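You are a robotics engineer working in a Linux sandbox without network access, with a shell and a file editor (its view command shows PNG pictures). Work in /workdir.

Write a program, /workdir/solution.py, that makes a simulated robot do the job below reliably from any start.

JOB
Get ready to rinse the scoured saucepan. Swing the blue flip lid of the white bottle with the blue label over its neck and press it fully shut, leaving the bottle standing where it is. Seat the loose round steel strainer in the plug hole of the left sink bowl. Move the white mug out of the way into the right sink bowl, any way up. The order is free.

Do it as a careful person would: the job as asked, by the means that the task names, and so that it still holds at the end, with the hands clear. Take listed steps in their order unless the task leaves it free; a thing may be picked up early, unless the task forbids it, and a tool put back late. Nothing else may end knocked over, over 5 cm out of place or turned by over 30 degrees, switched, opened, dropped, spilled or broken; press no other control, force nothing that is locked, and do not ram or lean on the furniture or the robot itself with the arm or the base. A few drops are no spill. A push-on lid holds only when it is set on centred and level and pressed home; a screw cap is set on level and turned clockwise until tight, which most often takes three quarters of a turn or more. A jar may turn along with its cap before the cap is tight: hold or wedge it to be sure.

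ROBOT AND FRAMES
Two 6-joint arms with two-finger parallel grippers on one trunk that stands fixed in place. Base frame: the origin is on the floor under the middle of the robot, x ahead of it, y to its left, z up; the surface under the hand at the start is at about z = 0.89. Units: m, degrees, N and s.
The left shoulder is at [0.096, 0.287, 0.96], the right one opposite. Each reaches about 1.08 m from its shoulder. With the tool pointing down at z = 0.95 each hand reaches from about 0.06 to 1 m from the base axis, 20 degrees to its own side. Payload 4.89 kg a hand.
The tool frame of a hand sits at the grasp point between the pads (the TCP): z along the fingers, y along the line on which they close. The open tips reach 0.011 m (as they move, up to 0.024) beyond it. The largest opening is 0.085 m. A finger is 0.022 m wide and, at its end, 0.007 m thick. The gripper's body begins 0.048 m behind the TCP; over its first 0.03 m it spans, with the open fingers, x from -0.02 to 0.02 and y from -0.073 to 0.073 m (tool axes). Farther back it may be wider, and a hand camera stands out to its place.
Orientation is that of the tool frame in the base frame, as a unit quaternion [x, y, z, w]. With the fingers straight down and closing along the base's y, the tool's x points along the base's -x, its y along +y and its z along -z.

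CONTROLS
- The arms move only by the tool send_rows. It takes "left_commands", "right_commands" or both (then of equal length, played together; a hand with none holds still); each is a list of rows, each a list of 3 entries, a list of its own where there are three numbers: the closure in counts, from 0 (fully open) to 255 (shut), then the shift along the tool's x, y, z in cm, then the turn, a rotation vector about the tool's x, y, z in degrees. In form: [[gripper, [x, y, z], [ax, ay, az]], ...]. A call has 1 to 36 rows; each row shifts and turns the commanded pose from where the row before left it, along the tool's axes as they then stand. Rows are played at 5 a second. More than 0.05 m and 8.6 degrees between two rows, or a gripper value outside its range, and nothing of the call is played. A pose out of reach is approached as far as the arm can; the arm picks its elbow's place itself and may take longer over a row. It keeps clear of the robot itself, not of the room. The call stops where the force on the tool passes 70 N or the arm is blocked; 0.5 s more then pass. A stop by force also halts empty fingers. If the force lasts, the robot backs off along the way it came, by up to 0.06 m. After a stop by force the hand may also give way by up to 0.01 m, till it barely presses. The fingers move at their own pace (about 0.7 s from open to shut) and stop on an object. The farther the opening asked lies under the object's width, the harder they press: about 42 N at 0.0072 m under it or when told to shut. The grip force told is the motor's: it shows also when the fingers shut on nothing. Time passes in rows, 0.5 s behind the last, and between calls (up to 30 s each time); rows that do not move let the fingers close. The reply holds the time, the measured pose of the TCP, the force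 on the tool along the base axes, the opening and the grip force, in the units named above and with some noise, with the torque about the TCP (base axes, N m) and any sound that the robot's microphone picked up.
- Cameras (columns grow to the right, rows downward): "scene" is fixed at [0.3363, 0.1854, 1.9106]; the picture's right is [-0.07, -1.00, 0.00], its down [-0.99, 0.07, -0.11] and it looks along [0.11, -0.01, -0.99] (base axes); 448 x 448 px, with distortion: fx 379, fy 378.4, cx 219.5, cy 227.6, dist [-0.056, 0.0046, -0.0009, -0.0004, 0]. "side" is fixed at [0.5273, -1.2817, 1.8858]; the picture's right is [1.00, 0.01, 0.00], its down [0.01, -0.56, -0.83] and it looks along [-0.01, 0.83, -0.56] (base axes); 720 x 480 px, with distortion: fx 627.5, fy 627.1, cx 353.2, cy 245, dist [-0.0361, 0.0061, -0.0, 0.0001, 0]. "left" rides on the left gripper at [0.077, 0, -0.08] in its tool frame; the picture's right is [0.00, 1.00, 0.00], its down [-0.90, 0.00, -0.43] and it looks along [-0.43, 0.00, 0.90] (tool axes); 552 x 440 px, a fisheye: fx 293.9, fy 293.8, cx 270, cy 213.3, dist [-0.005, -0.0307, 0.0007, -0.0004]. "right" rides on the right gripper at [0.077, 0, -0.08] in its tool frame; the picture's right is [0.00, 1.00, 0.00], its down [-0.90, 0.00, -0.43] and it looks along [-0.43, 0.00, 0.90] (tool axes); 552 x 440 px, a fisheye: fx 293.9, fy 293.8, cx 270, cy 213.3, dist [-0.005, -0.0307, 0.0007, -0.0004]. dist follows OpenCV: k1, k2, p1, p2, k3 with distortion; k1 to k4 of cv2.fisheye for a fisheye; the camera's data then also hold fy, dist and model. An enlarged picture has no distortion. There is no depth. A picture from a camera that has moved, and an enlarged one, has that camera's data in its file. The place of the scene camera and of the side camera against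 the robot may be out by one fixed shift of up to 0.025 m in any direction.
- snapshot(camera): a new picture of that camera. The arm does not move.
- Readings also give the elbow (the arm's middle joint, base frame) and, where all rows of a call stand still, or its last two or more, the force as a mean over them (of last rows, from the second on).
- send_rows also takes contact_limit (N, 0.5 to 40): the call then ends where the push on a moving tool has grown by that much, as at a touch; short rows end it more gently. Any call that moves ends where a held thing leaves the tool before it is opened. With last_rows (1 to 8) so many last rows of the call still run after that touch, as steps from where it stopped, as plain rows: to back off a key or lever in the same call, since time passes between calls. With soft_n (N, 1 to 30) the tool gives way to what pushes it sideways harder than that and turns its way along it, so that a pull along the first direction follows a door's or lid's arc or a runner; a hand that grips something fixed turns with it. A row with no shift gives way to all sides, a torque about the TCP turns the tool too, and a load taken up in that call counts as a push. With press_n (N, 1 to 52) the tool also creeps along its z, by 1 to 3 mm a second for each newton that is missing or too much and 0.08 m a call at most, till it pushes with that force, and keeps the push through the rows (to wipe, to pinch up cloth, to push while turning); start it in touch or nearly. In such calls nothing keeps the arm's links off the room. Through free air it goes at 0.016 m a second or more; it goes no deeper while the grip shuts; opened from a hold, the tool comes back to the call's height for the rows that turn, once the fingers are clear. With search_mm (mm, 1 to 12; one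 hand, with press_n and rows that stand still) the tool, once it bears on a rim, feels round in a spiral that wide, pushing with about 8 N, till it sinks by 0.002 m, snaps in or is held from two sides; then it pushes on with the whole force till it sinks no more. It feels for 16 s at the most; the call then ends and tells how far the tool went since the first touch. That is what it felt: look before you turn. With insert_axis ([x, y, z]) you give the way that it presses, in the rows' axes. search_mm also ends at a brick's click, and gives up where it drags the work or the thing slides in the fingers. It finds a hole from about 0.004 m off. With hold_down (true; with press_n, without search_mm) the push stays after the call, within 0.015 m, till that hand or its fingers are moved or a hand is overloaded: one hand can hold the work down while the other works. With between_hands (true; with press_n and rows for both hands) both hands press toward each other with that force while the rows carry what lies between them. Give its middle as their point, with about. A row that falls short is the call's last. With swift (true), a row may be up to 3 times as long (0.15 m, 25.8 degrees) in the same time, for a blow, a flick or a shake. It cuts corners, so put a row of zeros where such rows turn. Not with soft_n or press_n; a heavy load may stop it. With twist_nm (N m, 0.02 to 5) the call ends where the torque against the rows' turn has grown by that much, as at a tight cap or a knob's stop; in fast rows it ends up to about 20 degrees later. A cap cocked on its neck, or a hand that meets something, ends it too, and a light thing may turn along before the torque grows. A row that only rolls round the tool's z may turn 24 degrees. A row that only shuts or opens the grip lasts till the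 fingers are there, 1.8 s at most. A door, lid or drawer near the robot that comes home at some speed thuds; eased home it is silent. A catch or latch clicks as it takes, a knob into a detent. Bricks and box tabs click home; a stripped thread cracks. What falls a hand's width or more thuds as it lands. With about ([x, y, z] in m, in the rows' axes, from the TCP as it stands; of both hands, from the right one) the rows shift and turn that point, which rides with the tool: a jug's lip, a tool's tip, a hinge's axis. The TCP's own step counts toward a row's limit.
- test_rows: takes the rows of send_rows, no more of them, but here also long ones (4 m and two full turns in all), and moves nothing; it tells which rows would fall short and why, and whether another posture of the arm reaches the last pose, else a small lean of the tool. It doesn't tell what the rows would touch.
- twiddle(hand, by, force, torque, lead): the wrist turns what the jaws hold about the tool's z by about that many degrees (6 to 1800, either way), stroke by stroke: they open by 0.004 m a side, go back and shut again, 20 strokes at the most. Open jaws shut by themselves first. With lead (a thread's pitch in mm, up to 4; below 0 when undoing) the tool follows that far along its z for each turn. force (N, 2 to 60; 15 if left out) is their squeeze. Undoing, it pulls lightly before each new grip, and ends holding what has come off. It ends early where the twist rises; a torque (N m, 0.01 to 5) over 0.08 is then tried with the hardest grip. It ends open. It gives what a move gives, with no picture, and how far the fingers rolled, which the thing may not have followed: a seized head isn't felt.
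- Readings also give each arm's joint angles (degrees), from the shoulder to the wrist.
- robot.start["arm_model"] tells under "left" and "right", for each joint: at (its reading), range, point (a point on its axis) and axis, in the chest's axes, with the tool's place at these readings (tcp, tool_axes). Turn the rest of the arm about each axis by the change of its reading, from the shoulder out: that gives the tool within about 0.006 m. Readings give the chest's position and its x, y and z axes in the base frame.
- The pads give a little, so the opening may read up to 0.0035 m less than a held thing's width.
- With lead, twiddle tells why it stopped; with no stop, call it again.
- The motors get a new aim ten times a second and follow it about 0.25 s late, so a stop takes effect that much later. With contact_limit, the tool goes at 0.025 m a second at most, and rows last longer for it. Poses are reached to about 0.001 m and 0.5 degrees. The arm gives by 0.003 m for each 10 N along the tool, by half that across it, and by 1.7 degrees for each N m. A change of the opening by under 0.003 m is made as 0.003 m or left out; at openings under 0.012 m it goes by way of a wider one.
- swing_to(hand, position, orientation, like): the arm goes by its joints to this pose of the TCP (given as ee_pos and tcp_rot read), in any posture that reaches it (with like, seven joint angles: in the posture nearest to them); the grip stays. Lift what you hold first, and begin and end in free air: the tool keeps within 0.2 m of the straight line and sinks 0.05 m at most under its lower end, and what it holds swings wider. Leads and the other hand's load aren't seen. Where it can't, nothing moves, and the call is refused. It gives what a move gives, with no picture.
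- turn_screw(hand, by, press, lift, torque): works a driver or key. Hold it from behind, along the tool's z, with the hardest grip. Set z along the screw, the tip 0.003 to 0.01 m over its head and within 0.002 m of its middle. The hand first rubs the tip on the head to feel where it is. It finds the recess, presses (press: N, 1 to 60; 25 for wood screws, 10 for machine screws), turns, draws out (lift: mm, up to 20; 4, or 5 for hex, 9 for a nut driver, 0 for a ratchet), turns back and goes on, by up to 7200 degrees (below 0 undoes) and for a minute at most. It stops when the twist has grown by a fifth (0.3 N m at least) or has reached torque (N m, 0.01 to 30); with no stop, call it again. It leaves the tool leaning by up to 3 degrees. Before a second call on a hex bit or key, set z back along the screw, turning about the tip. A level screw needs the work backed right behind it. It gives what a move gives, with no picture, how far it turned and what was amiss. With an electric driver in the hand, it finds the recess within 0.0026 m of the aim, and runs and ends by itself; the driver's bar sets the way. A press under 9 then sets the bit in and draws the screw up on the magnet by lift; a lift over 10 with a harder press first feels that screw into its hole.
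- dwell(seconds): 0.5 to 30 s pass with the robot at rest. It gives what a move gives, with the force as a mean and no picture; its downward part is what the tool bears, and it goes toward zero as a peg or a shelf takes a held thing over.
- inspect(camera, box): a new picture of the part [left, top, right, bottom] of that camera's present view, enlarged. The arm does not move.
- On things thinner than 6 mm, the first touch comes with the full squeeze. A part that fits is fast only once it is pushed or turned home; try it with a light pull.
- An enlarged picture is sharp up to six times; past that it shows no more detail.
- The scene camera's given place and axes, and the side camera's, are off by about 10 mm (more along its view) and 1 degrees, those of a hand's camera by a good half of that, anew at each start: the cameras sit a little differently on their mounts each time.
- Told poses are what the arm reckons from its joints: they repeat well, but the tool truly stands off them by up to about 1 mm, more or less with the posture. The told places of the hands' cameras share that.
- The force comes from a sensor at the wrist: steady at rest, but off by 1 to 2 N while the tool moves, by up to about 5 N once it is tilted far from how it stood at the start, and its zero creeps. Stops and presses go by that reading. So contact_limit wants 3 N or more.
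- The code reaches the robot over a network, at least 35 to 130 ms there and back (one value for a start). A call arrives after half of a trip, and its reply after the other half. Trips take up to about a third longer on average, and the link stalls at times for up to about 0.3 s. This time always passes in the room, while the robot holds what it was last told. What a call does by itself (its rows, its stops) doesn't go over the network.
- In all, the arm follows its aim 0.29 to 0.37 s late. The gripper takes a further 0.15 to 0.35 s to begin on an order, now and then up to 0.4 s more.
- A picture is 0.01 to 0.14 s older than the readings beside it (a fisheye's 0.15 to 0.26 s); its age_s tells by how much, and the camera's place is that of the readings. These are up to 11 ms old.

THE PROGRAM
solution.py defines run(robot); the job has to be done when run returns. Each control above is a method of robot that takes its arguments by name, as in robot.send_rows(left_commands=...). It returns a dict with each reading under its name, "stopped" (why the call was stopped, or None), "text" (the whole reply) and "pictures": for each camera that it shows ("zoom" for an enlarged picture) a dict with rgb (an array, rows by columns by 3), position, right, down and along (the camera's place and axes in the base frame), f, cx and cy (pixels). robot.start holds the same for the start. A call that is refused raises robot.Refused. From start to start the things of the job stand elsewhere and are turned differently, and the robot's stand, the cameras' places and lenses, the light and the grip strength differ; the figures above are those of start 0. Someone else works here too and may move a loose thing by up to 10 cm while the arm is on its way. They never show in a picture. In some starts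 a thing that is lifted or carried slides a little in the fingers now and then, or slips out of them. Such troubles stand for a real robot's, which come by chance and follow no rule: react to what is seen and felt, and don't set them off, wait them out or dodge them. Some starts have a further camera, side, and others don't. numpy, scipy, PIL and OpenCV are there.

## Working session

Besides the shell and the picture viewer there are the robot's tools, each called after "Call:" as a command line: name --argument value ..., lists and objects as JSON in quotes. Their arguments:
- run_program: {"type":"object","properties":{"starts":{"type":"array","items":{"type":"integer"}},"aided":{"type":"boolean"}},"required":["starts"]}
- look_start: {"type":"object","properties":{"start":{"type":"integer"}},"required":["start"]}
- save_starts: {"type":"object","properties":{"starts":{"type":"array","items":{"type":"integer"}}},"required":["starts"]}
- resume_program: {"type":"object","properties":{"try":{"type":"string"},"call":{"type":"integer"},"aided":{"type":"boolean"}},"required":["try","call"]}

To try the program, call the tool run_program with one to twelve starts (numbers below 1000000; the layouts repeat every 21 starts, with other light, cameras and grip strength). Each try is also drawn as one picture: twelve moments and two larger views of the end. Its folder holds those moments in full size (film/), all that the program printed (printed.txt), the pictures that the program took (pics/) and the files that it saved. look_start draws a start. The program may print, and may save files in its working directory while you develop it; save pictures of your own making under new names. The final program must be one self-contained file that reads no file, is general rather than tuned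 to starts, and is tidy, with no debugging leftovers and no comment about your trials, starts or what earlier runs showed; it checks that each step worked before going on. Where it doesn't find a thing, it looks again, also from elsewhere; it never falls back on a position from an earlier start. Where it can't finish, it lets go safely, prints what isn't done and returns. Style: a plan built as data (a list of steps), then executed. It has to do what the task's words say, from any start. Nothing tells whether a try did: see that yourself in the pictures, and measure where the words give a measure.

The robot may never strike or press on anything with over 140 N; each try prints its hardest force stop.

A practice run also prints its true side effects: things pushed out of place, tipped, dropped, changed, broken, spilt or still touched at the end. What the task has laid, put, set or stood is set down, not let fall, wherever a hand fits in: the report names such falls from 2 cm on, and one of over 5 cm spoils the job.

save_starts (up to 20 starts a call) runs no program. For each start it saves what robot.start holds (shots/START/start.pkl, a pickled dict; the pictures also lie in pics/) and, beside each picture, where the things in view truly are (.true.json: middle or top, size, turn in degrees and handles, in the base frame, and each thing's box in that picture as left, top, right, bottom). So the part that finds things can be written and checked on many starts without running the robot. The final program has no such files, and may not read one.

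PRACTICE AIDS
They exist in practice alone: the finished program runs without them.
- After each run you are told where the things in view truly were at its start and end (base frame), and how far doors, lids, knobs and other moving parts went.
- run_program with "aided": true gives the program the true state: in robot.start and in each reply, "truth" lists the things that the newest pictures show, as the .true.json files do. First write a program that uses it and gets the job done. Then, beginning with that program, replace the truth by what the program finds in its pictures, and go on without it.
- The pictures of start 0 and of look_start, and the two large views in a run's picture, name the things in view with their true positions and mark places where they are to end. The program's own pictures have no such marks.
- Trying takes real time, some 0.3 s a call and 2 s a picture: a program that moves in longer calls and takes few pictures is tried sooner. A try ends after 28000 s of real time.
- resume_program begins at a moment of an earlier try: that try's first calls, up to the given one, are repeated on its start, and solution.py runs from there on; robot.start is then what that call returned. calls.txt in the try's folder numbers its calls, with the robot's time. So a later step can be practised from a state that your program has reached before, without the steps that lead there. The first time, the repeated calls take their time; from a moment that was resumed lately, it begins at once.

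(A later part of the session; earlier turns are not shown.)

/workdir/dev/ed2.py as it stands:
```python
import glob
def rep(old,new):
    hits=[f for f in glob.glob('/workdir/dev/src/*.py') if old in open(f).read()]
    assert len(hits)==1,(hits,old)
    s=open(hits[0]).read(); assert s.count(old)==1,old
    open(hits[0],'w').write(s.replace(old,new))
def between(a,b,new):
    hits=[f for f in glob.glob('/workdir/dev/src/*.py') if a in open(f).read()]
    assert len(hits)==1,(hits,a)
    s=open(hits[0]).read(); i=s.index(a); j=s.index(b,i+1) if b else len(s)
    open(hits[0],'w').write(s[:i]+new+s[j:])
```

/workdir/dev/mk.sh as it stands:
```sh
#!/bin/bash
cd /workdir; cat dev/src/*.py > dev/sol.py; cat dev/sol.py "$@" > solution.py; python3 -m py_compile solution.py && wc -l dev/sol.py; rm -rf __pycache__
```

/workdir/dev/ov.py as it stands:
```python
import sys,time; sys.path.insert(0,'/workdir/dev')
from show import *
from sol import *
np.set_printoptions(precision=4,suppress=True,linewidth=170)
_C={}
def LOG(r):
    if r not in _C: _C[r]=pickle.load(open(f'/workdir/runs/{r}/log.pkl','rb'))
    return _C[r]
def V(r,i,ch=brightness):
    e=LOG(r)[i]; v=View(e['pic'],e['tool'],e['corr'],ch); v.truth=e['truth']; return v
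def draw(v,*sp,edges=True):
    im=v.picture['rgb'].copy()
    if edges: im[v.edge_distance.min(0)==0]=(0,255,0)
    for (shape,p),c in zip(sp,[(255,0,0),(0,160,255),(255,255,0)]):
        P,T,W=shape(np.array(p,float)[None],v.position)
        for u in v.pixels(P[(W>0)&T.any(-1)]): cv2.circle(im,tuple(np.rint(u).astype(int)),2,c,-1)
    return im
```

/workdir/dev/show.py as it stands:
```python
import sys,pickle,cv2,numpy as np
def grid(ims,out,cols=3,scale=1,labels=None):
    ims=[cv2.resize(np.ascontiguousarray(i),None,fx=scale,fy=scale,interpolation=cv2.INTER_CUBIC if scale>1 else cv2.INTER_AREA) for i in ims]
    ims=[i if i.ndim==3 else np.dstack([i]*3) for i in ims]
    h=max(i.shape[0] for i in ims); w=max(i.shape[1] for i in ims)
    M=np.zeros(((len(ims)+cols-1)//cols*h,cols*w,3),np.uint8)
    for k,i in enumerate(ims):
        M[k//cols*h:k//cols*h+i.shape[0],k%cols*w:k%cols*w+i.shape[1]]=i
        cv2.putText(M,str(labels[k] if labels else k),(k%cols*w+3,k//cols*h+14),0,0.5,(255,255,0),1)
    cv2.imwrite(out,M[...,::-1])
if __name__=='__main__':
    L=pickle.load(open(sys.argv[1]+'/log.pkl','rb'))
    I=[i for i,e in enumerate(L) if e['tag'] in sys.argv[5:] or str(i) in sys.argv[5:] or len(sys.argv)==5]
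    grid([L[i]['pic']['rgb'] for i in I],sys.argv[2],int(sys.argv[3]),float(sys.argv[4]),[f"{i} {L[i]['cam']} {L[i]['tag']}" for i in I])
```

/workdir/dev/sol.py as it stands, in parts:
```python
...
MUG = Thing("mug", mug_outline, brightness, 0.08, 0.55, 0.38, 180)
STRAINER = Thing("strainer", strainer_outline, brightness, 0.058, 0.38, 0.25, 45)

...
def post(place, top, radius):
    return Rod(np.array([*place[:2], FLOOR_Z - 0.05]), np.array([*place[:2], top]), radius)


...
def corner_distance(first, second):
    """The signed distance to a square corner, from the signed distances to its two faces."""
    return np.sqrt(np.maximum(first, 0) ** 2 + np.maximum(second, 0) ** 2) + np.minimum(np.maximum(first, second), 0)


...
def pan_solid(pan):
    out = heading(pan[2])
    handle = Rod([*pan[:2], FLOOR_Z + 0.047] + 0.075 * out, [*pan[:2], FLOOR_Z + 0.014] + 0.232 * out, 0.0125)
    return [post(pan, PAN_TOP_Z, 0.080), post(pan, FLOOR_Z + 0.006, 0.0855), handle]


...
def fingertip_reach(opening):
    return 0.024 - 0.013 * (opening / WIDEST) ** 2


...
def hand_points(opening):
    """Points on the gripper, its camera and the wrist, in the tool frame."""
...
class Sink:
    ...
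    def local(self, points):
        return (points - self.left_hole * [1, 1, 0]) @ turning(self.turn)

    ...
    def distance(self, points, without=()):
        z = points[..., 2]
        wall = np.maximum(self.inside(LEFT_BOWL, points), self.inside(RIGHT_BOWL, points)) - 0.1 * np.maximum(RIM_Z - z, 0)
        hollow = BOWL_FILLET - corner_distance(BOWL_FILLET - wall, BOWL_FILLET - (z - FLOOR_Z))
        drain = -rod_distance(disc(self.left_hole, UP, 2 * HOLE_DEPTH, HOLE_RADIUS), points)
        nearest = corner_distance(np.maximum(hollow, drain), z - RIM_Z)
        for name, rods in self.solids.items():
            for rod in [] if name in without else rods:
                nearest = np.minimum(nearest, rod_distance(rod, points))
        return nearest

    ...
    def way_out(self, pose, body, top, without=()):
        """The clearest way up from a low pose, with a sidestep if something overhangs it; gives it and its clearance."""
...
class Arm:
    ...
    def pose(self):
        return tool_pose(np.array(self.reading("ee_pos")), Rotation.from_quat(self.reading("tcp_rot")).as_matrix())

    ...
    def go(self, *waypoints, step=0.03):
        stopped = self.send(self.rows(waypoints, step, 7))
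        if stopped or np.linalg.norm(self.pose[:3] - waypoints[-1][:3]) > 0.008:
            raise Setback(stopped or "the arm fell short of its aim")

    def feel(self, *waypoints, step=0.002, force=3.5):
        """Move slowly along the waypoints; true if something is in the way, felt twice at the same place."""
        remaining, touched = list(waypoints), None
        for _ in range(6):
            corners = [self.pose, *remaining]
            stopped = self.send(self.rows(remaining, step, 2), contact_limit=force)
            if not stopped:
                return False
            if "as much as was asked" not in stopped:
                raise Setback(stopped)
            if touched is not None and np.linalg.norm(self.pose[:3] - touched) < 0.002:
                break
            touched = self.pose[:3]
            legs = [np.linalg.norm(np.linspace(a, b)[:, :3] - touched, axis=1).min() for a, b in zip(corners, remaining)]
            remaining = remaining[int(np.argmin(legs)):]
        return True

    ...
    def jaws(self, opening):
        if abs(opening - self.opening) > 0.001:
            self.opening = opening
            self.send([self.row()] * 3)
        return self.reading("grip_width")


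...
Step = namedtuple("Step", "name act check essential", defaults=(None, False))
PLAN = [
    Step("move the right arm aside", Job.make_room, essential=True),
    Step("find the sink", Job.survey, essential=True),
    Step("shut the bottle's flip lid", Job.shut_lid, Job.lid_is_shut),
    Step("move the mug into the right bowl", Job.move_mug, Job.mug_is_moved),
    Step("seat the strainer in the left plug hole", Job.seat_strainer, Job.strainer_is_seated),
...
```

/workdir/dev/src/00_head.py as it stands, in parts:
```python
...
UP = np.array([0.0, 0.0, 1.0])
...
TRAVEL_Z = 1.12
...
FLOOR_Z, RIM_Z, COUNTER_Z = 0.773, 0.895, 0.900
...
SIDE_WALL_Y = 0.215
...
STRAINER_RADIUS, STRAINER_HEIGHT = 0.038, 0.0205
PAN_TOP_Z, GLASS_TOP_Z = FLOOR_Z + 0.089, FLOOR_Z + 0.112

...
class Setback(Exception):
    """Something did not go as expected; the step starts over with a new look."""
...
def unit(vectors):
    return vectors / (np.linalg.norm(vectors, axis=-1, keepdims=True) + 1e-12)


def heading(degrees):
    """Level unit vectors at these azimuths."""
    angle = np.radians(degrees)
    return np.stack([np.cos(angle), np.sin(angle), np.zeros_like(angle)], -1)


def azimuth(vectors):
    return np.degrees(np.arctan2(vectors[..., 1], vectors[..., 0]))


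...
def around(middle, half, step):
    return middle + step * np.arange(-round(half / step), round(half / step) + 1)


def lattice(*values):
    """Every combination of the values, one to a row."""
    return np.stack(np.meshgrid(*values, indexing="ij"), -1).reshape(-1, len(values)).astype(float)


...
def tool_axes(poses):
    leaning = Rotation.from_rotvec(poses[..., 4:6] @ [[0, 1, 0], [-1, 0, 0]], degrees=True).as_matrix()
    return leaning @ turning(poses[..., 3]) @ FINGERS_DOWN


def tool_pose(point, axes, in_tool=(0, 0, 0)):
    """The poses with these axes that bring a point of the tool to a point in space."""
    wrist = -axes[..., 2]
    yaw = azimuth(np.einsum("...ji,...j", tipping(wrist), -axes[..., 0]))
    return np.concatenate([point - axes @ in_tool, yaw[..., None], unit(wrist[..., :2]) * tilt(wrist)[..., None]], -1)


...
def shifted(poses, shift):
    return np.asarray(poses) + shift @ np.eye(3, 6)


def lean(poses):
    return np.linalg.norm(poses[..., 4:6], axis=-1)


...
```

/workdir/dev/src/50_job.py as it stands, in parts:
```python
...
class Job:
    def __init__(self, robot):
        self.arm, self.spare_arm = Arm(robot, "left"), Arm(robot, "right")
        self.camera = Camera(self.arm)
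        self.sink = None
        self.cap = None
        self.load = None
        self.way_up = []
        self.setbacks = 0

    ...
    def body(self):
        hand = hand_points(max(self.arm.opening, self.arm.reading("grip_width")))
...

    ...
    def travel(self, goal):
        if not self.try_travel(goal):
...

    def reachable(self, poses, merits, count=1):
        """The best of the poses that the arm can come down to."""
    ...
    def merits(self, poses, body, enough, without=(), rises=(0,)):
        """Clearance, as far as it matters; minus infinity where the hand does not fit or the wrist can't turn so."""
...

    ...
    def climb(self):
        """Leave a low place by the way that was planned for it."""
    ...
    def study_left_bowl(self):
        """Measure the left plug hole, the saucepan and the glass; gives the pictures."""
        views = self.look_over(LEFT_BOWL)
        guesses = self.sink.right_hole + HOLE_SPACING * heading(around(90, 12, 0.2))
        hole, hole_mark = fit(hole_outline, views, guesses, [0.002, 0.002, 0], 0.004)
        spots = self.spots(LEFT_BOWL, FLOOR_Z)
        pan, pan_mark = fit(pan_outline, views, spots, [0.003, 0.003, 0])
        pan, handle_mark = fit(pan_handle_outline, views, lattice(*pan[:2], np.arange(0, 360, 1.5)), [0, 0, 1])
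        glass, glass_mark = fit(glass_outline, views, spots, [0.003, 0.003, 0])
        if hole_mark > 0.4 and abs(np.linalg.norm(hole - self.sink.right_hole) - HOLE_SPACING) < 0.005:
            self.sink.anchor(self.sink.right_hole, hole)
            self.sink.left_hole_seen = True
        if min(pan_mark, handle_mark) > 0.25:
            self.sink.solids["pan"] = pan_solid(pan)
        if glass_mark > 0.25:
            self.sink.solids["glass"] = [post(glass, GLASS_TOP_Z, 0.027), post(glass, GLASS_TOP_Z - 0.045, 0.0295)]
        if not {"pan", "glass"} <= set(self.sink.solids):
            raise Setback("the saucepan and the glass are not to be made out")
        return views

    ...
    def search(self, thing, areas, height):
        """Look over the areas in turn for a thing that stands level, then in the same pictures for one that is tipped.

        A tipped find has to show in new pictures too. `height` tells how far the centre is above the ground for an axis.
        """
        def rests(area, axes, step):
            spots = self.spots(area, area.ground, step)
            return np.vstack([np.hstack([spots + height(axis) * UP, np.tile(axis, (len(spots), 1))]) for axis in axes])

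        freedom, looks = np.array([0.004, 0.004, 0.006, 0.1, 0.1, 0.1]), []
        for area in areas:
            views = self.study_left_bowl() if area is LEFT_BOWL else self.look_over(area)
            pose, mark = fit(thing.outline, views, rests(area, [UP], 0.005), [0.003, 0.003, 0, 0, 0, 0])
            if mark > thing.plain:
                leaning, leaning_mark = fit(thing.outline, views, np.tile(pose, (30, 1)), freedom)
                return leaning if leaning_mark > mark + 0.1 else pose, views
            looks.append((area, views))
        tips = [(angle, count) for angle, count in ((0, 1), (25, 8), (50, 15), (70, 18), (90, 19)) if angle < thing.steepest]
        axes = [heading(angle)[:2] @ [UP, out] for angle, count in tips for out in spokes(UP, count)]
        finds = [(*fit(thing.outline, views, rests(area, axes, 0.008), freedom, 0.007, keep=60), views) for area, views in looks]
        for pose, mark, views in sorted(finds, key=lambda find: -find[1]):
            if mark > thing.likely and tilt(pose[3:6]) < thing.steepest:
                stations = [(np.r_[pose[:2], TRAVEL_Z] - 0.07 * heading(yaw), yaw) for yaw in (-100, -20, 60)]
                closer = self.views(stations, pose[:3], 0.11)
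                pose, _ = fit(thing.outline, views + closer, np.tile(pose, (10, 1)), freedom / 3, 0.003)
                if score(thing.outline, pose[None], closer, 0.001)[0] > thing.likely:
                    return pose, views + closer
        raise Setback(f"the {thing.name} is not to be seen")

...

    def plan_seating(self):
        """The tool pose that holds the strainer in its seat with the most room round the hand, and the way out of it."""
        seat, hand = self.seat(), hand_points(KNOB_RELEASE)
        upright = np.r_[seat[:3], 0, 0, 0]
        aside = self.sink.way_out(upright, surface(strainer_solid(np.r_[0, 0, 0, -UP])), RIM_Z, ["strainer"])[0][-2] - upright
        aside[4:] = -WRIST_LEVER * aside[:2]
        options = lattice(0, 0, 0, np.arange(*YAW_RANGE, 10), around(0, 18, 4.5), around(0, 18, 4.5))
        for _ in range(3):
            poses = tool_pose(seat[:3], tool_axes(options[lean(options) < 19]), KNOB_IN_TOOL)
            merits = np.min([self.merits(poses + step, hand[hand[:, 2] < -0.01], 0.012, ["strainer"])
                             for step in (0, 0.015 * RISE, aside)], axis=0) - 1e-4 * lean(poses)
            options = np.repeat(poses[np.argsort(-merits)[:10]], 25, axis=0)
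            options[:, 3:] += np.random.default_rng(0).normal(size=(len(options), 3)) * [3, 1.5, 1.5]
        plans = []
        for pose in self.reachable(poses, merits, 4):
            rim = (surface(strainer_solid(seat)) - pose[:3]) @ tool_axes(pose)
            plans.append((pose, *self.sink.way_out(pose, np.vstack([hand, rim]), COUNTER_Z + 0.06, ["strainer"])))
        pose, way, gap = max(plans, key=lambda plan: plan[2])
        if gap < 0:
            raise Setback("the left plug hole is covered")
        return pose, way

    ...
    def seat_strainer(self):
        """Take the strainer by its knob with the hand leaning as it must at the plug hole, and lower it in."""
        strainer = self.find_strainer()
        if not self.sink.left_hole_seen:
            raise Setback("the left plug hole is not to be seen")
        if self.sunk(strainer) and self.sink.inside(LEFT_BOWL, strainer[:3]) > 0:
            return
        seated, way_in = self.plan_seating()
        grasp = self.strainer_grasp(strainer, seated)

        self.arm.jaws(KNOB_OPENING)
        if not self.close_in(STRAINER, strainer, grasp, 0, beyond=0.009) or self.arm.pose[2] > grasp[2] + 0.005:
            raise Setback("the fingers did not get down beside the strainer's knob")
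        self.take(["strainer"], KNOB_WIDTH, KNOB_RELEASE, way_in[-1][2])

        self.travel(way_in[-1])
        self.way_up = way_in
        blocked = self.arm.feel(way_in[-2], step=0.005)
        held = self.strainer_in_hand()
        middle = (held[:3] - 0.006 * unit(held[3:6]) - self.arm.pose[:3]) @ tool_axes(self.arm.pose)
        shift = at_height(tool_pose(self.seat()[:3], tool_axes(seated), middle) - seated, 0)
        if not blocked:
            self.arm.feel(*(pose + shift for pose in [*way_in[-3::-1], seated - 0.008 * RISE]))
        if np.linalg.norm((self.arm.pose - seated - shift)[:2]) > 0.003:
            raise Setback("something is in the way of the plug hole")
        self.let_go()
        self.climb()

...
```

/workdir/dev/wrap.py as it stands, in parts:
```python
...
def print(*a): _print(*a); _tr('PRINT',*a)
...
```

```bash
cd /workdir; cat > dev/tr.sh <<'E'
#!/bin/bash
# tr.sh run from to
awk -v a=$2 -v b=$3 '$1>=a && $1<=b' /workdir/runs/$1/trace.txt | grep -v "study_left\|sight_hole\|0\.     0\.     1\.    \] 0\.[01]" | sed -e "s/{'contact_limit': 3.5}//" -e 's/  */ /g' -e 's/[a-z_]*_outline//' -e 's/ [0-9.]*s$//' -e 's/array//g' | cut -c1-190
E
chmod +x dev/tr.sh; t=$(grep "DROP strainer" runs/021_start32/trace.txt | cut -d' ' -f1); dev/tr.sh 021_start32 $t 900 | grep -v way_out | head -60; for s in 31 34; do echo == $s; t=$(grep "DROP strainer" runs/021_start$s/trace.txt | cut -d' ' -f1); dev/tr.sh 021_start$s $t 900 | head -9; done; echo == 27; grep -B4 "did not get down\|not where" runs/021_start27/trace.txt | tr -s ' ' | cut -c1-200; grep pan_handle runs/021_start25/trace.txt | tail -1
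```

```text
347.0 [0.3504 0.3953 0.9728] w 0.0136 [-0.5, -0.4, -0.3] strainer [0.35, 0.391, 0.95] y-90 t0
347.0 DROP strainer [ 0.3501 0.395 0.9727 0.3476 0.8702 16.5706]
348.7 [0.3504 0.3954 0.9727] w 0.0216 [-0.4, -0.5, 0.3] strainer [0.447, 0.35, 0.788] y-65 t13
350.6 [0.3504 0.3954 0.9727] w 0.0 [-0.5, -0.4, -0.1] strainer [0.448, 0.349, 0.783] y-62 t0
350.6 PRINT seat the strainer in the left plug hole: the thing left the fingers
367.9 fit search  [41, 42, 43] [0.4482 0.3478 0.7935 0. 0. 1. ] 0.54
367.9 fit search  [41, 42, 43] [0.4479 0.348 0.7912 0.0444 0.0492 1.0637] 0.58
367.9 reachable [ 0.5307 0.4372 0.7834 43.3594 -10.2193 13.0816]
367.9 reachable [ 0.4504 0.3501 0.8076 -56.6406 9. 9. ]
385.7 fit confirm  [44] [0.4496 0.3493 0.7935 0. 0. 1. ] 0.6
390.3 [0.4517 0.3509 0.8067] w 0.0212 [-0.4, -0.1, 0.1] TOUCH 
391.4 [0.4519 0.3513 0.8065] w 0.0212 [-0.2, 0.2, 0.2] TOUCH 
397.4 [0.4512 0.3514 0.9198] w 0.0 [-0.2, 0.2, -0.7] stopped in row 14 (left hand): the held thing left the tool; the comma strainer [0.462, 0.28, 0.785] y73 t177
397.4 PRINT seat the strainer in the left plug hole: stopped in row 14 (left hand): the held thing left the tool; the commanded pose is now the measured one
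418.1 fit search  [45, 46, 47] [0.4624 0.2787 0.7935 0. 0. 1. ] 0.23
461.3 fit search  [52, 53, 54] [ 0.5269 -0.055 0.7935 0. 0. 1. ] 0.17
461.3 fit search  [45, 46, 47] [ 0.4626 0.2777 0.7692 -0.0224 -0.0148 0.812 ] 0.37
461.3 fit search  [48, 49] [0.3593 0.5844 0.9486 0.0025 0.6558 0.8393] 0.45
461.3 fit search  [50, 51] [ 0.4578 0.1483 0.9117 -0.2309 0.8525 0.6271] 0.19
461.3 fit search  [52, 53, 54] [ 0.5295 -0.053 0.7888 -0.2726 0.4139 0.8177] 0.25
484.0 fit search  [48, 49, 55, 56, 57] [ 0.3583 0.5837 0.9491 -0.0034 0.6525 0.8372] 0.2
501.4 fit search  [45, 46, 47, 58, 59, 60] [ 0.4632 0.2799 0.7753 -0.0152 0.0148 0.8787] 0.38
501.4 reachable [ 0.5305 0.4375 0.7834 44.0256 -10.4689 12.5812]
501.4 PRINT seat the strainer in the left plug hole: the hand does not fit in there
521.9 fit search  [61, 62, 63] [0.4626 0.2803 0.7935 0. 0. 1. ] 0.22
564.8 fit search  [68, 69, 70] [ 0.5279 -0.0541 0.7935 0. 0. 1. ] 0.17
564.8 fit search  [61, 62, 63] [ 0.4613 0.28 0.775 -0.3301 0.0867 1.0612] 0.37
564.8 fit search  [64, 65] [ 0.3579 0.5982 0.9354 -0.005 0.6925 0.9539] 0.46
564.8 fit search  [66, 67] [0.6213 0.1264 0.919 0.4513 0.1571 0.7413] 0.17
564.8 fit search  [68, 69, 70] [ 0.5274 -0.0546 0.7893 -0.3948 0.378 0.8381] 0.26
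575.6 [0.3433 0.5526 1.1188] w 0.0852 [-0.9, -1.4, -0.1] stopped in row 31 (left hand): the force on the tool passed its limit {'stops so far': '1, the hardest at 70 N'}
575.6 PRINT seat the strainer in the left plug hole: stopped in row 31 (left hand): the force on the tool passed its limit at 70 N (the readings are from after the stop); the commanded pose 
577.1 [0.3435 0.5525 1.1189] w 0.0852 [-0.1, -1.3, -0.1] {'stops so far': '1, the hardest at 70 N'}
581.6 [0.5419 0.2964 1.1206] w 0.0852 [-0.4, 0.3, -0.2] {'stops so far': '1, the hardest at 70 N'}
586.0 [0.4938 0.3966 1.1203] w 0.0848 [0.1, -0.7, -0.5] {'stops so far': '1, the hardest at 70 N'}
590.6 [0.5359 0.3836 1.1197] w 0.0848 [-0.6, -0.5, -0.3] {'stops so far': '1, the hardest at 70 N'}
591.7 fit search  [71, 72, 73] [0.4622 0.2777 0.7935 0. 0. 1. ] 0.23
595.9 [0.3478 0.3549 1.12 ] w 0.0852 [-0.3, -0.5, -0.4] {'stops so far': '1, the hardest at 70 N'}
603.5 [0.3713 0.2964 1.1205] w 0.0852 [-0.2, -0.3, -0.5] {'stops so far': '1, the hardest at 70 N'}
611.4 [0.4915 0.1995 1.1197] w 0.0852 [-0.3, 0.0, -0.6] {'stops so far': '1, the hardest at 70 N'}
618.3 [0.5081 0.1461 1.1202] w 0.0852 [-0.5, 0.1, -0.1] {'stops so far': '1, the hardest at 70 N'}
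624.7 [0.5035 0.0315 1.1204] w 0.0852 [-0.1, -0.2, 0.0] {'stops so far': '1, the hardest at 70 N'}
628.7 [ 0.5123 -0.0461 1.12 ] w 0.0852 [-0.5, -0.2, -0.5] {'stops so far': '1, the hardest at 70 N'}
633.8 [ 0.5721 -0.0431 1.1204] w 0.0852 [-0.3, -0.1, -0.3] {'stops so far': '1, the hardest at 70 N'}
634.8 fit search  [78, 79, 80] [ 0.5277 -0.0584 0.7935 0. 0. 1. ] 0.16
634.8 fit search  [71, 72, 73] [ 0.4628 0.2785 0.7716 0.0476 -0.074 0.9278] 0.36
634.8 fit search  [74, 75] [ 0.3747 0.5957 0.9369 -0.0023 0.6418 0.9151] 0.46
634.8 fit search  [76, 77] [ 0.4612 0.2221 0.9178 -0.2084 -0.8608 0.5001] 0.2
634.8 fit search  [78, 79, 80] [ 0.5312 -0.0542 0.7875 -0.2217 0.4226 0.946 ] 0.27
634.8 PRINT seat the strainer in the left plug hole: the camera could not be brought to look
641.5 [ 0.572 -0.0431 1.1204] w 0.0852 [-0.4, -0.3, -0.4] {'stops so far': '1, the hardest at 70 N'}
645.4 [0.5147 0.3343 1.1206] w 0.0852 [-0.3, -0.2, -0.5] {'stops so far': '1, the hardest at 70 N'}
649.8 [0.4681 0.4336 1.1196] w 0.0852 [0.0, -0.1, -0.1] {'stops so far': '1, the hardest at 70 N'}
654.4 [0.5081 0.4215 1.1201] w 0.0852 [-0.4, -0.2, -0.3] {'stops so far': '1, the hardest at 70 N'}
655.5 fit search  [81, 82, 83] [0.4629 0.2814 0.7935 0. 0. 1. ] 0.23
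659.6 [0.3205 0.3932 1.1207] w 0.0852 [-0.2, -0.2, 0.0] {'stops so far': '1, the hardest at 70 N'}
667.2 [0.3439 0.3348 1.12 ] w 0.0848 [-0.5, -0.3, -0.3] {'stops so far': '1, the hardest at 70 N'}
675.1 [0.4629 0.2364 1.1205] w 0.0852 [-0.2, -0.3, -0.2] {'stops so far': '1, the hardest at 70 N'}
682.0 [0.4814 0.1844 1.1198] w 0.0852 [-0.1, -0.1, -0.2] {'stops so far': '1, the hardest at 70 N'}
688.4 [0.4773 0.0688 1.1201] w 0.0852 [-0.2, 0.0, -0.4] {'stops so far': '1, the hardest at 70 N'}
== 31
268.7 [0.5469 0.392 0.9731] w 0.0137 [0.1, 0.2, 0.1] strainer [0.551, 0.388, 0.95] y-90 t0
268.7 DROP strainer [ 0.5463 0.3917 0.9724 43.3659 -13.0907 12.3743]
270.4 [0.5468 0.3922 0.9735] w 0.0223 [0.3, 0.1, 0.3] strainer [0.569, 0.409, 0.783] y7 t180
272.1 PRINT seat the strainer in the left plug hole: the thing left the fingers
289.3 fit search  [30, 31, 32] [0.5704 0.41 0.7935 0. 0. 1. ] 0.25
333.1 fit search  [37, 38, 39] [ 0.5774 -0.1055 0.7935 0. 0. 1. ] 0.17
333.1 fit search  [30, 31, 32] [0.5721 0.4103 0.7781 0.103 0.0736 0.9733] 0.34
333.1 fit search  [33, 34] [ 0.4311 0.5664 0.9226 -0.0018 0.6162 0.9131] 0.48
333.1 fit search  [35, 36] [ 0.6728 0.1474 0.9241 0.376 -0.415 0.6382] 0.2
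== 34
300.4 [0.4111 0.3508 0.9733] w 0.0136 [-0.4, -0.3, 0.7] strainer [0.415, 0.346, 0.95] y-91 t1
300.4 DROP strainer [ 0.411 0.3503 0.9726 40.5013 -12.2768 13.004 ]
302.3 [0.411 0.3509 0.9733] w 0.0219 [-0.1, -0.3, 1.0] strainer [0.508, 0.325, 0.786] y163 t175
304.2 PRINT seat the strainer in the left plug hole: the thing left the fingers
322.2 fit search  [40, 41, 42] [0.5081 0.3259 0.7935 0. 0. 1. ] 0.29
366.6 fit search  [47, 48, 49] [ 0.5791 -0.1045 0.7935 0. 0. 1. ] 0.17
366.6 fit search  [40, 41, 42] [0.5085 0.3258 0.7751 0.0575 0.0872 1.1889] 0.41
366.6 fit search  [43, 44] [0.4362 0.5326 0.9463 0.0066 0.5146 0.7471] 0.47
366.6 fit search  [45, 46] [ 0.6746 0.088 0.9051 -0.0989 0.6054 0.9735] 0.17
== 27
88.9 reachable [ 0.4654 0.0092 0.8303 -21.8699 -0. -0. ] 0.8s
96.2 way_out (array([ 0.4628, 0.2426, 0.8853, -21.8699, 0. , 0. ]), array([0. , 0. , 0.0747, 0. , 0. , 0. ]), 0.012) 0.7s
103.4 [0.4625 0.2422 0.9047] w 0.0793 [-0.2, 0.7, -0.2] mug [0.44, 0.282, 0.814] y102 t179
104.5 fit confirm mug_outline [16] [0.4754 0.2494 0.8135 0. 0. 1. ] 0.17 0.2s
104.5 PRINT move the mug into the right bowl: the mug is not where it was
--
353.3 reachable [ 0.2723 0.3203 0.9346 45.8824 -8.7179 11.2698] 2.3s
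362.2 way_out (array([ 0.2723, 0.3203, 0.9496, 45.8824, -8.7179, 11.2698]), array([0. , 0. , 0.025, 0. , 0. , 0. ]), 0.0018) 0.7s
368.9 fit confirm strainer_outline [44] [0.2735 0.3178 0.9205 0. 0. 1. ] 0.69 0.2s
373.9 [0.272 0.3203 0.9335] w 0.0208 [0.8, 0.7, 0.1] {'contact_limit': 3.5} 
373.9 PRINT seat the strainer in the left plug hole: the fingers did not get down beside the strainer's knob
410.4 fit study_left_bowl pan_handle_outline [54, 55, 56] [  0.5893   0.2704 130.0847] 0.62 0.1s
```

```bash
cd /workdir; python3 - <<'E'
import cv2,json,numpy as np
ims=[]
for c in ('side','scene'):
    im=cv2.imread(f'shots/0/pics/000_{c}.png'); J=json.load(open(f'start0/pics/000_{c}.json'))
    if im is None: im=cv2.imread(f'start0/pics/000_{c}.png')
    A=np.array([J['right'],J['down'],J['along']]); K=np.array([[J['f'],0,J['cx']],[0,J['fy'],J['cy']],[0,0,1]])
    def P(p): return cv2.projectPoints(((np.array(p,float)-J['position'])@A.T).reshape(-1,1,3),np.zeros(3),np.zeros(3),K,np.array(J['dist']))[0].reshape(-1,2)
    B=[(.584+.23,.6,.9),(.584+.23,.385-.69,.9),(.25,.385-.69,.9),(.25,.6,.9)]
    cv2.polylines(im,[P(B).astype(np.int32)],True,(0,0,255),1)
    ims.append(cv2.resize(im,None,fx=560/im.shape[0],fy=560/im.shape[0]))
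cv2.imwrite('dev/a.png',np.hstack(ims))
E
```

```text
(no output)
```

View /workdir/dev/a.png

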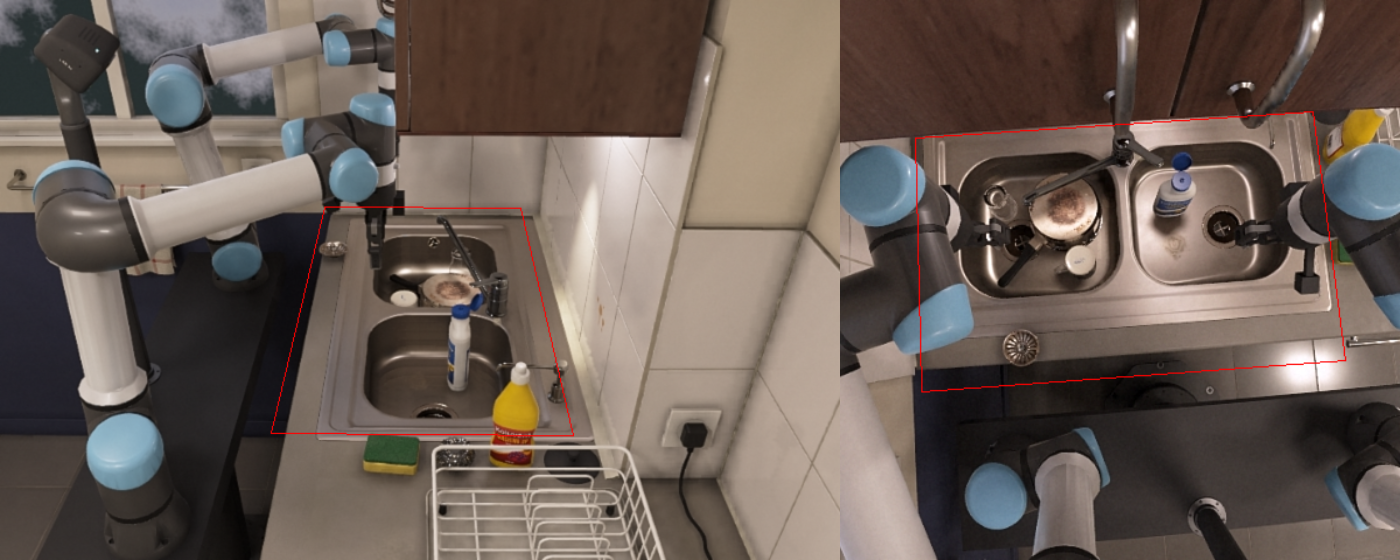

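```bash
cd /workdir/dev; python3 - <<'E'
from ed2 import *
rep('''        nearest = corner_distance(np.maximum(hollow, drain), z - RIM_Z)
''','''        nearest = np.minimum(corner_distance(np.maximum(hollow, drain), z - RIM_Z), SIDE_WALL_Y - self.local(points)[..., 1])
''')
between('''            if not stopped:
                return False''','''            if touched is not None''','''            if not stopped and np.linalg.norm(self.pose[:3] - remaining[-1][:3]) < 0.003:
                return False
            if stopped and "as much as was asked" not in stopped:
                raise Setback(stopped)
''')
rep('0.058, 0.38, 0.25, 45)','0.058, 0.38, 0.25, 30)')
rep('''                stations = [(np.r_[pose[:2], TRAVEL_Z] - 0.07 * heading(yaw), yaw) for yaw in (-100, -20, 60)]
''','''                over = np.clip(self.sink.local(pose[:3]), [-0.16, -0.5, TRAVEL_Z], [0.04, -0.03, TRAVEL_Z])
                stations = self.stations((*(over - 0.07 * heading(yaw)), yaw) for yaw in (-100, -20, 60))
''')
rep('''        self.cap = None
''','''        self.cap = None
        self.pans = []
''')
rep('''            self.sink.solids["pan"] = pan_solid(pan)
''','''            self.sink.solids["pan"] = pan_solid(pan)
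            self.pans.append(pan)
''')
rep('''    def plan_seating(self):''','''    def nudge_pan(self, contact, shift):
        """Slide the saucepan a little with the closed fingertips, which bear on it at the point of contact."""
        tips = np.array([contact - 0.019 * unit(shift), contact - 0.011 * unit(shift) + shift])
        axes = tool_axes(lattice(0, 0, 0, azimuth(shift) + np.array([0, 180]), around(0, 10, 10), around(0, 10, 10)))
        poses = tool_pose(tips[0], axes, fingertip_reach(0) * UP)
        start = self.reachable(poses, self.merits(poses, hand_points(0), 0.006, rises=(0, 0.03, 0.06, 0.1)) - 1e-4 * lean(poses))[0]
        self.arm.jaws(0)
        way, _ = self.sink.way_out(start, self.body(), COUNTER_Z + 0.06)
        self.travel(way[-1])
        self.way_up = way
        if not self.arm.feel(*way[-2::-1], start, step=0.005):
            self.arm.feel(shifted(start, tips[1] - tips[0]), force=12)
            self.arm.go(start, step=0.005)
        self.climb()

    def uncover_hole(self):
        """If the saucepan or its handle has been shoved over the left plug hole, push it back; true if it had been."""
        first, pan = self.pans[0], self.pans[-1]
        centre = np.r_[pan[:2], FLOOR_Z]
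        to_hole = self.sink.left_hole - centre
        overlap = PAN_LIP_RADIUS + STRAINER_RADIUS - np.linalg.norm(to_hole)
        aside = heading(pan[2] + 90) * -np.sign(heading(first[2] + 90) @ to_hole)
        overhang = STRAINER_RADIUS + to_hole @ aside
        if overlap > 0.001:
            self.nudge_pan(centre + PAN_RADIUS * unit(to_hole) + 0.06 * UP, -(overlap + 0.006) * unit(to_hole))
        elif overhang > 0.003 and to_hole @ heading(pan[2]) > 0:
            self.nudge_pan(centre + 0.16 * heading(pan[2]) - 0.0105 * aside + 0.015 * UP, 1.25 * (overhang + 0.008) * aside)
        else:
            return False
        return True

    def plan_seating(self):''')
rep('''        seated, way_in = self.plan_seating()
''','''        if self.uncover_hole():
            raise Setback("the saucepan had to be pushed back first")
        seated, way_in = self.plan_seating()
''')
rep('PAN_TOP_Z, GLASS_TOP_Z = FLOOR_Z + 0.089, FLOOR_Z + 0.112','PAN_RADIUS, PAN_LIP_RADIUS, PAN_TOP_Z, GLASS_TOP_Z = 0.080, 0.0855, FLOOR_Z + 0.089, FLOOR_Z + 0.112')
rep('[post(pan, PAN_TOP_Z, 0.080), post(pan, FLOOR_Z + 0.006, 0.0855), handle]','[post(pan, PAN_TOP_Z, PAN_RADIUS), post(pan, FLOOR_Z + 0.006, PAN_LIP_RADIUS), handle]')
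E
cd ..; python3 - <<'E'
import glob,re,numpy as np
for f in sorted(glob.glob('runs/0[12][017]_*/trace.txt')):
    h=None; out=[]
    for l in open(f):
        if 'study_left_bowl' in l:
            m=re.findall(r'\[([^\]]*)\]',l)
            if 'hole_outline' in l: h=np.array(m[1].split(),float)
            if 'pan_handle' in l:
                p=np.array(m[1].split(),float); d=h[:2]-p[:2]; a=np.radians(p[2]+90)
                out.append('%.1f/%.1f'%(123.5-1000*np.linalg.norm(d),38+1000*d@[np.cos(a),np.sin(a)]))
    if out: print(f[5:16],*out[:1],*out[-1:],end=' | ')
E
cat > dev/x3.py <<'E'

def _x(s):
    g=np.random.default_rng(int(abs(s.camera.correction[0])*1e9)); pan=s.pans[-1]; c=np.r_[pan[:2],FLOOR_Z]; th=s.sink.left_hole-c
    a=-heading(pan[2]+90)
    s.nudge_pan(c+0.16*heading(pan[2])-.0105*a+.015*UP,g.uniform(.012,.04)*a); s.study_left_bowl()
    if g.random()<.6:
        pan=s.pans[-1]; c=np.r_[pan[:2],FLOOR_Z]; d=heading(65.); s.nudge_pan(c-.08*d+.06*UP,.012*d)
PLAN[2:3]=[]
PLAN[3:3]=[Step('shove',_x)]
E
dev/mk.sh dev/wrap.py dev/x3.py
```

```text
017_start0/ -2.2/-2.5 -1.6/-2.0 | 017_start13 -2.2/-2.0 -2.4/-2.0 | 017_start14 -0.8/-1.9 -1.4/-2.1 | 017_start16 -1.8/-2.5 -1.9/-2.4 | 017_start18 -1.5/-2.4 -1.9/-2.1 | 017_start19 -1.3/-1.9 -1.3/-1.2 | 017_start20 -1.6/-2.4 -1.6/-1.6 | 017_start23 -1.6/-1.9 -2.4/-2.7 | 020_start24 -1.5/-2.3 -1.5/0.3 | 020_start25 -1.6/-2.3 -2.4/3.8 | 020_start26 -1.8/-2.4 -2.9/-1.4 | 020_start27 -1.6/-2.1 -2.5/3.1 | 020_start28 -1.7/-2.3 -2.8/0.2 | 020_start29 -1.2/-2.1 -2.4/-3.2 | 020_start30 -1.5/-2.6 -2.2/-0.6 | 020_start31 -1.7/-2.4 -3.2/4.4 | 021_start25 -1.5/-2.1 -1.9/7.9 | 021_start27 -1.4/-2.2 -1.6/2.4 | 021_start31 -2.0/-2.6 -2.2/-1.6 | 021_start32 -1.5/-1.8 -2.3/1.4 | 021_start33 -1.4/-2.4 -1.5/1.1 | 021_start34 -1.7/-2.4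 -1.9/-0.8 | 1251 dev/sol.py
```

Call:
run_program --starts '[25,28,32]' --aided true

```text
start 25: the program ran to its end; ended at 445 s after 247 calls; force stops 0; side effects: none; picture: runs/022_start25/film.png
truly, at the start (base frame, m): cream cleaner flip lid middle [0.623, 0.02, 0.995], turned to 120.0 degrees (shut 0.0, open 150.0); sink strainer middle [0.275, 0.318, 0.91], turned -90.0 degrees; left plug hole top [0.534, 0.385, 0.749], turned -90.0 degrees; mug middle [0.46, 0.258, 0.813], turned 102.0 degrees; right sink bowl top [0.544, -0.051, 0.773], turned -90.0 degrees; tap spout middle [0.641, 0.194, 0.954], turned to 0.0 degrees (shut 0.0, open 113.0); saucepan middle [0.538, 0.322, 0.818], turned 134.0 degrees; tap lever middle [0.671, 0.12, 0.988], turned to -0.0 degrees (shut 0.0, open 24.0); drinking glass middle [0.615, 0.419, 0.829], turned -90.0 degrees; tap heat control middle [0.683, 0.131, 0.963], turned to 45.0 degrees (shut 45.0, open -45.0); sponge middle [0.45, -0.345, 0.916]; cream cleaner middle [0.59, 0.02, 0.876], turned -90.0 degrees; steel scourer middle [0.563, -0.344, 0.915]
truly, at the end (base frame, m): cream cleaner flip lid middle [0.623, 0.02, 0.995], turned to 120.0 degrees (shut 0.0, open 150.0); sink strainer middle [0.534, 0.384, 0.759], turned -77.0 degrees; left plug hole top [0.534, 0.385, 0.749], turned -90.0 degrees; mug middle [0.487, -0.005, 0.814], turned 73.0 degrees; right sink bowl top [0.544, -0.051, 0.773], turned -90.0 degrees; tap lever middle [0.671, 0.12, 0.988], turned to -0.0 degrees (shut 0.0, open 24.0); tap spout middle [0.641, 0.194, 0.954], turned to 0.0 degrees (shut 0.0, open 113.0); tap heat control middle [0.683, 0.131, 0.963], turned to 45.0 degrees (shut 45.0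, open -45.0); sponge middle [0.45, -0.345, 0.916]; cream cleaner middle [0.59, 0.02, 0.876], turned -90.0 degrees; saucepan middle [0.538, 0.314, 0.818], turned 137.0 degrees; steel scourer middle [0.563, -0.344, 0.915]; washing-up liquid middle [0.665, -0.345, 1.012], turned -15.0 degrees; dish rack middle [0.678, -0.64, 0.966], turned -90.0 degrees; drinking glass middle [0.615, 0.419, 0.829], turned -90.0 degrees; drip tray middle [0.678, -0.64, 0.906], turned -90.0 degrees
truly, parts that move: cream cleaner flip lid turns from 0 (shut) to 150 (open) degrees: 120 at the start, 120 to 120 on the way, 120 at the end; tap spout turns from 0 (shut) to 113 (open) degrees: 0 at the start, 0 to 0 on the way, 0 at the end; tap lever turns from 0 (shut) to 24 (open) degrees: -0 at the start, -0 to -0 on the way, -0 at the end; tap heat control turns from 45 (shut) to -45 (open) degrees: 45 at the start, 45 to 45 on the way, 45 at the end; soap pump slides from 0 (shut) to 13 (open) mm: -0 at the start, -0 to -0 on the way, -0 at the end; left sink cupboard door turns from 0 (shut) to 80 (open) degrees: 0 at the start, 0 to 0 on the way, 0 at the end; lamp switch turns from -8 (shut) to 8 (open) degrees: 8 at the start, 8 to 8 on the way, 8 at the end
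seat the strainer in the left plug hole: the saucepan had to be pushed back first
seat the strainer in the left plug hole: the saucepan had to be pushed back first
All done.

start 28: the program ran to its end; ended at 422 s after 245 calls; force stops 0; side effects: none; picture: runs/022_start28/film.png
truly, at the start (base frame, m): cream cleaner flip lid middle [0.673, 0.02, 0.995], turned to 120.0 degrees (shut 0.0, open 150.0); sink strainer middle [0.325, 0.318, 0.91], turned -90.0 degrees; left plug hole top [0.584, 0.385, 0.749], turned -90.0 degrees; mug middle [0.51, 0.258, 0.813], turned 102.0 degrees; right sink bowl top [0.594, -0.051, 0.773], turned -90.0 degrees; dish rack middle [0.728, -0.64, 0.966], turned -90.0 degrees; tap spout middle [0.691, 0.194, 0.954], turned to 0.0 degrees (shut 0.0, open 113.0); drip tray middle [0.728, -0.64, 0.906], turned -90.0 degrees; washing-up liquid middle [0.715, -0.345, 1.012], turned -15.0 degrees; tap lever middle [0.721, 0.12, 0.988], turned to -0.0 degrees (shut 0.0, open 24.0); sponge middle [0.5, -0.345, 0.916]; saucepan middle [0.588, 0.322, 0.818], turned 134.0 degrees; steel scourer middle [0.613, -0.344, 0.915]; tap heat control middle [0.733, 0.131, 0.963], turned to 45.0 degrees (shut 45.0, open -45.0); drinking glass middle [0.665, 0.419, 0.829], turned -90.0 degrees
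truly, at the end (base frame, m): 
truly, parts that move: cream cleaner flip lid turns from 0 (shut) to 150 (open) degrees: 120 at the start, 120 to 120 on the way, 120 at the end; tap spout turns from 0 (shut) to 113 (open) degrees: 0 at the start, 0 to 0 on the way, 0 at the end; tap lever turns from 0 (shut) to 24 (open) degrees: -0 at the start, -0 to -0 on the way, -0 at the end; tap heat control turns from 45 (shut) to -45 (open) degrees: 45 at the start, 45 to 45 on the way, 45 at the end; soap pump slides from 0 (shut) to 13 (open) mm: -0 at the start, -0 to -0 on the way, -0 at the end; lamp switch turns from -8 (shut) to 8 (open) degrees: 8 at the start, 8 to 8 on the way, 8 at the end
seat the strainer in the left plug hole: the saucepan had to be pushed back first
seat the strainer in the left plug hole: stopped in row 6 (left hand): the held thing left the tool; the commanded pose is now the measured one
All done.

start 32: the program ran to its end; ended at 443 s after 254 calls; force stops 0; side effects: none; picture: runs/022_start32/film.png
truly, at the start (base frame, m): cream cleaner flip lid middle [0.623, 0.07, 0.995], turned to 120.0 degrees (shut 0.0, open 150.0); sink strainer middle [0.275, 0.368, 0.91], turned -90.0 degrees; left plug hole top [0.534, 0.435, 0.749], turned -90.0 degrees; mug middle [0.46, 0.308, 0.813], turned 102.0 degrees; right sink bowl top [0.544, -0.001, 0.773], turned -90.0 degrees; tap spout middle [0.641, 0.244, 0.954], turned to 0.0 degrees (shut 0.0, open 113.0); saucepan middle [0.538, 0.372, 0.818], turned 134.0 degrees; tap lever middle [0.671, 0.17, 0.988], turned to -0.0 degrees (shut 0.0, open 24.0); sponge middle [0.45, -0.295, 0.916]; drinking glass middle [0.615, 0.469, 0.829], turned -90.0 degrees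; tap heat control middle [0.683, 0.181, 0.963], turned to 45.0 degrees (shut 45.0, open -45.0)
truly, at the end (base frame, m): cream cleaner flip lid middle [0.623, 0.07, 0.995], turned to 120.0 degrees (shut 0.0, open 150.0); sink strainer middle [0.532, 0.435, 0.759], turned -32.0 degrees; left plug hole top [0.534, 0.435, 0.749], turned -90.0 degrees; mug middle [0.486, 0.057, 0.814], turned 77.0 degrees; right sink bowl top [0.544, -0.001, 0.773], turned -90.0 degrees; tap lever middle [0.671, 0.17, 0.988], turned to -0.0 degrees (shut 0.0, open 24.0); tap spout middle [0.641, 0.244, 0.954], turned to 0.0 degrees (shut 0.0, open 113.0); tap heat control middle [0.683, 0.181, 0.963], turned to 45.0 degrees (shut 45.0, open -45.0); cream cleaner middle [0.59, 0.07, 0.876], turned -90.0 degrees; sponge middle [0.45, -0.295, 0.916]; dishwasher program dial middle [0.255, -0.56, 0.777], turned to 0.0 degrees (shut 0.0, open 240.0); saucepan middle [0.538, 0.366, 0.818], turned 137.0 degrees; steel scourer middle [0.563, -0.294, 0.915]; dish rack middle [0.678, -0.59, 0.966], turned -90.0 degrees; washing-up liquid middle [0.665, -0.295, 1.012], turned -15.0 degrees; drip tray middle [0.678, -0.59, 0.906], turned -90.0 degrees
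truly, parts that move: cream cleaner flip lid turns from 0 (shut) to 150 (open) degrees: 120 at the start, 120 to 120 on the way, 120 at the end; tap spout turns from 0 (shut) to 113 (open) degrees: 0 at the start, 0 to 0 on the way, 0 at the end; tap lever turns from 0 (shut) to 24 (open) degrees: -0 at the start, -0 to -0 on the way, -0 at the end; tap heat control turns from 45 (shut) to -45 (open) degrees: 45 at the start, 45 to 45 on the way, 45 at the end; dishwasher program dial turns from 0 (shut) to 240 (open) degrees: 0 at the start, 0 to 0 on the way, 0 at the end; soap pump slides from 0 (shut) to 13 (open) mm: -0 at the start, -0 to -0 on the way, -0 at the end; left sink cupboard door turns from 0 (shut) to 80 (open) degrees: 0 at the start, 0 to 0 on the way, 0 at the end
seat the strainer in the left plug hole: the saucepan had to be pushed back first
seat the strainer in the left plug hole: the saucepan had to be pushed back first
All done.
```

```bash
cd /workdir; for s in 25 28 32; do grep pan_handle runs/022_start$s/trace.txt | sed 's/.*\] \[//; s/\].*//' | tr -s ' ' | tr '\n' '|'; echo; done; grep -c leant runs/022*/trace.txt | tr '\n' ' '; t=$(grep "left the tool" runs/022_start28/trace.txt | head -1 | cut -d' ' -f1); dev/tr.sh 022_start28 $(python3 -c "print($t-22)") 900 | grep -v way_out
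echo; for f in runs/0*/trace.txt; do grep -H "left the tool" $f | grep -v PRINT | tr -s ' ' | sed 's/stopped in.*the comma//' | cut -c6-170; done
```

```text
 0.5879 0.2701 134.3071| 0.5881 0.2706 134.4552| 0.5898 0.2715 129.4897| 0.5951 0.2841 131.0911| 0.5952 0.2683 125.6069| 0.5913 0.2652 137.1249|
 0.6371 0.2719 134.3603| 0.6371 0.2718 134.3811| 0.6394 0.2729 127.847 | 0.6393 0.2727 127.7963| 0.6362 0.2706 136.0498| 0.6362 0.2708 136.1056|
 0.5867 0.3211 134.3698| 0.5874 0.3212 134.3214| 0.5892 0.3221 129.293 | 0.5937 0.3343 130.6635| 0.5945 0.3217 126.1304| 0.5909 0.3186 137.5802|
runs/022_start25/trace.txt:0 runs/022_start28/trace.txt:0 runs/022_start32/trace.txt:0 303.8 fit confirm  [33] [0.3239 0.3186 0.9205 0. 0. 1. ] 0.59
308.5 [0.322 0.321 0.9343] w 0.0207 [0.3, 0.0, 0.1] TOUCH 
309.6 [0.3218 0.321 0.9337] w 0.0207 [0.8, -0.4, 0.8] TOUCH 
313.9 [0.3214 0.3211 0.9659] w 0.0 [-0.4, 0.3, -0.4] stopped in row 6 (left hand): the held thing left the tool; the comman 
313.9 PRINT seat the strainer in the left plug hole: stopped in row 6 (left hand): the held thing left the tool; the commanded pose is now the measured one
345.8 fit search  [37, 38] [0.3242 0.3169 0.9205 0. 0. 1. ] 0.47
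345.8 fit search  [37, 38] [0.3245 0.3168 0.9202 0.1897 0.0415 0.8781] 0.52
345.8 reachable [ 0.5809 0.3874 0.7836 61.4551 -8.5499 11.1778]
345.8 reachable [ 0.3221 0.3197 0.9346 61.4551 -8.5499 11.1778]
360.7 fit confirm  [39] [0.325 0.3174 0.9205 0. 0. 1. ] 0.57
365.4 [0.3229 0.3189 0.9328] w 0.0204 [0.8, 0.4, 0.0] TOUCH 
366.6 [0.3228 0.3191 0.9328] w 0.0204 [-0.1, -0.4, 0.6] TOUCH 
382.9 [0.5809 0.4048 0.8136] w 0.0117 [-0.6, 0.3, 0.3] 
384.1 fit strainer_in_hand  [40] [ 0.583 0.4053 0.8024 -0.1599 0.0165 1. ] 0.35
389.7 [0.5808 0.3857 0.784 ] w 0.0117 [-0.2, 0.3, 1.0] TOUCH 
390.9 [0.5807 0.3857 0.7841] w 0.0117 [0.8, -0.3, 0.4] TOUCH 
416.0 fit strainer_at_hole  [41, 42, 43] [ 0.5841 0.3828 0.7706 -0.0056 -0.0127 1. ] 0.5
421.6 PRINT All done.
421.6 real 475.7754912376404 cpu 39.352041627

017_start19/trace.txt:178.5 [0.5136 0.2408 0.935 ] w 0.0032 [-1.5, 0.4, 0.8]  mug [0.547, 0.216, 0.822] y44 t89
020_start25/trace.txt:386.9 [0.4599 0.3089 0.9045] w 0.0583 [0.0, 0.9, -1.3]  
021_start32/trace.txt:397.4 [0.4512 0.3514 0.9198] w 0.0 [-0.2, 0.2, -0.7]  strainer [0.462, 0.28, 0.785] y73 t177
022_start28/trace.txt:313.9 [0.3214 0.3211 0.9659] w 0.0 [-0.4, 0.3, -0.4] n 
```

```bash
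cd /workdir; for f in runs/0{15,16,17,20,21,22}*/trace.txt; do echo -n "${f:5:11} $(grep -o ' w 0\.01[0-6][0-9]*' $f | uniq | tr -d 'w\n' | sed 's/ 0\.0//g'); "; done 2>/dev/null; cd dev; cat > v17.py <<'E'
from ov import *
ims=[V('022_start28',i).picture['rgb'] for i in (33,39,40)]
import re
n=[int(re.findall(r'\[(\d+)\]',l)[0]) for l in open('../runs/022_start25/trace.txt') if 'strainer_in_hand' in l][0]
ims+=[V('022_start25',n-1).picture['rgb'],V('022_start25',n).picture['rgb'],V('022_start25',n+1).picture['rgb']]
grid(ims,'/workdir/dev/a.png',3,0.8,['28 hover','28 hover 2','28 held','25 hover','25 held','25 seated'])
E
python3 v17.py
```

```text
015_start17  137 133 115; 016*/trace. ; 017_start0/  128 125; 017_start13  125; 017_start14  136; 017_start16  115 112; 017_start18  137 132 124; 017_start19  137; 017_start20  136; 017_start23  137; 020_start24  137 112 115; 020_start25 ; 020_start26  136 113; 020_start27  117; 020_start28  135 132 123 117 111; 020_start29  137; 020_start30  137; 020_start31  133 13 122 119; 021_start25 ; 021_start27  133; 021_start31  137; 021_start32  136; 021_start33  136; 021_start34  136; 022_start25  132 123; 022_start28  117; 022_start32  136; 
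```

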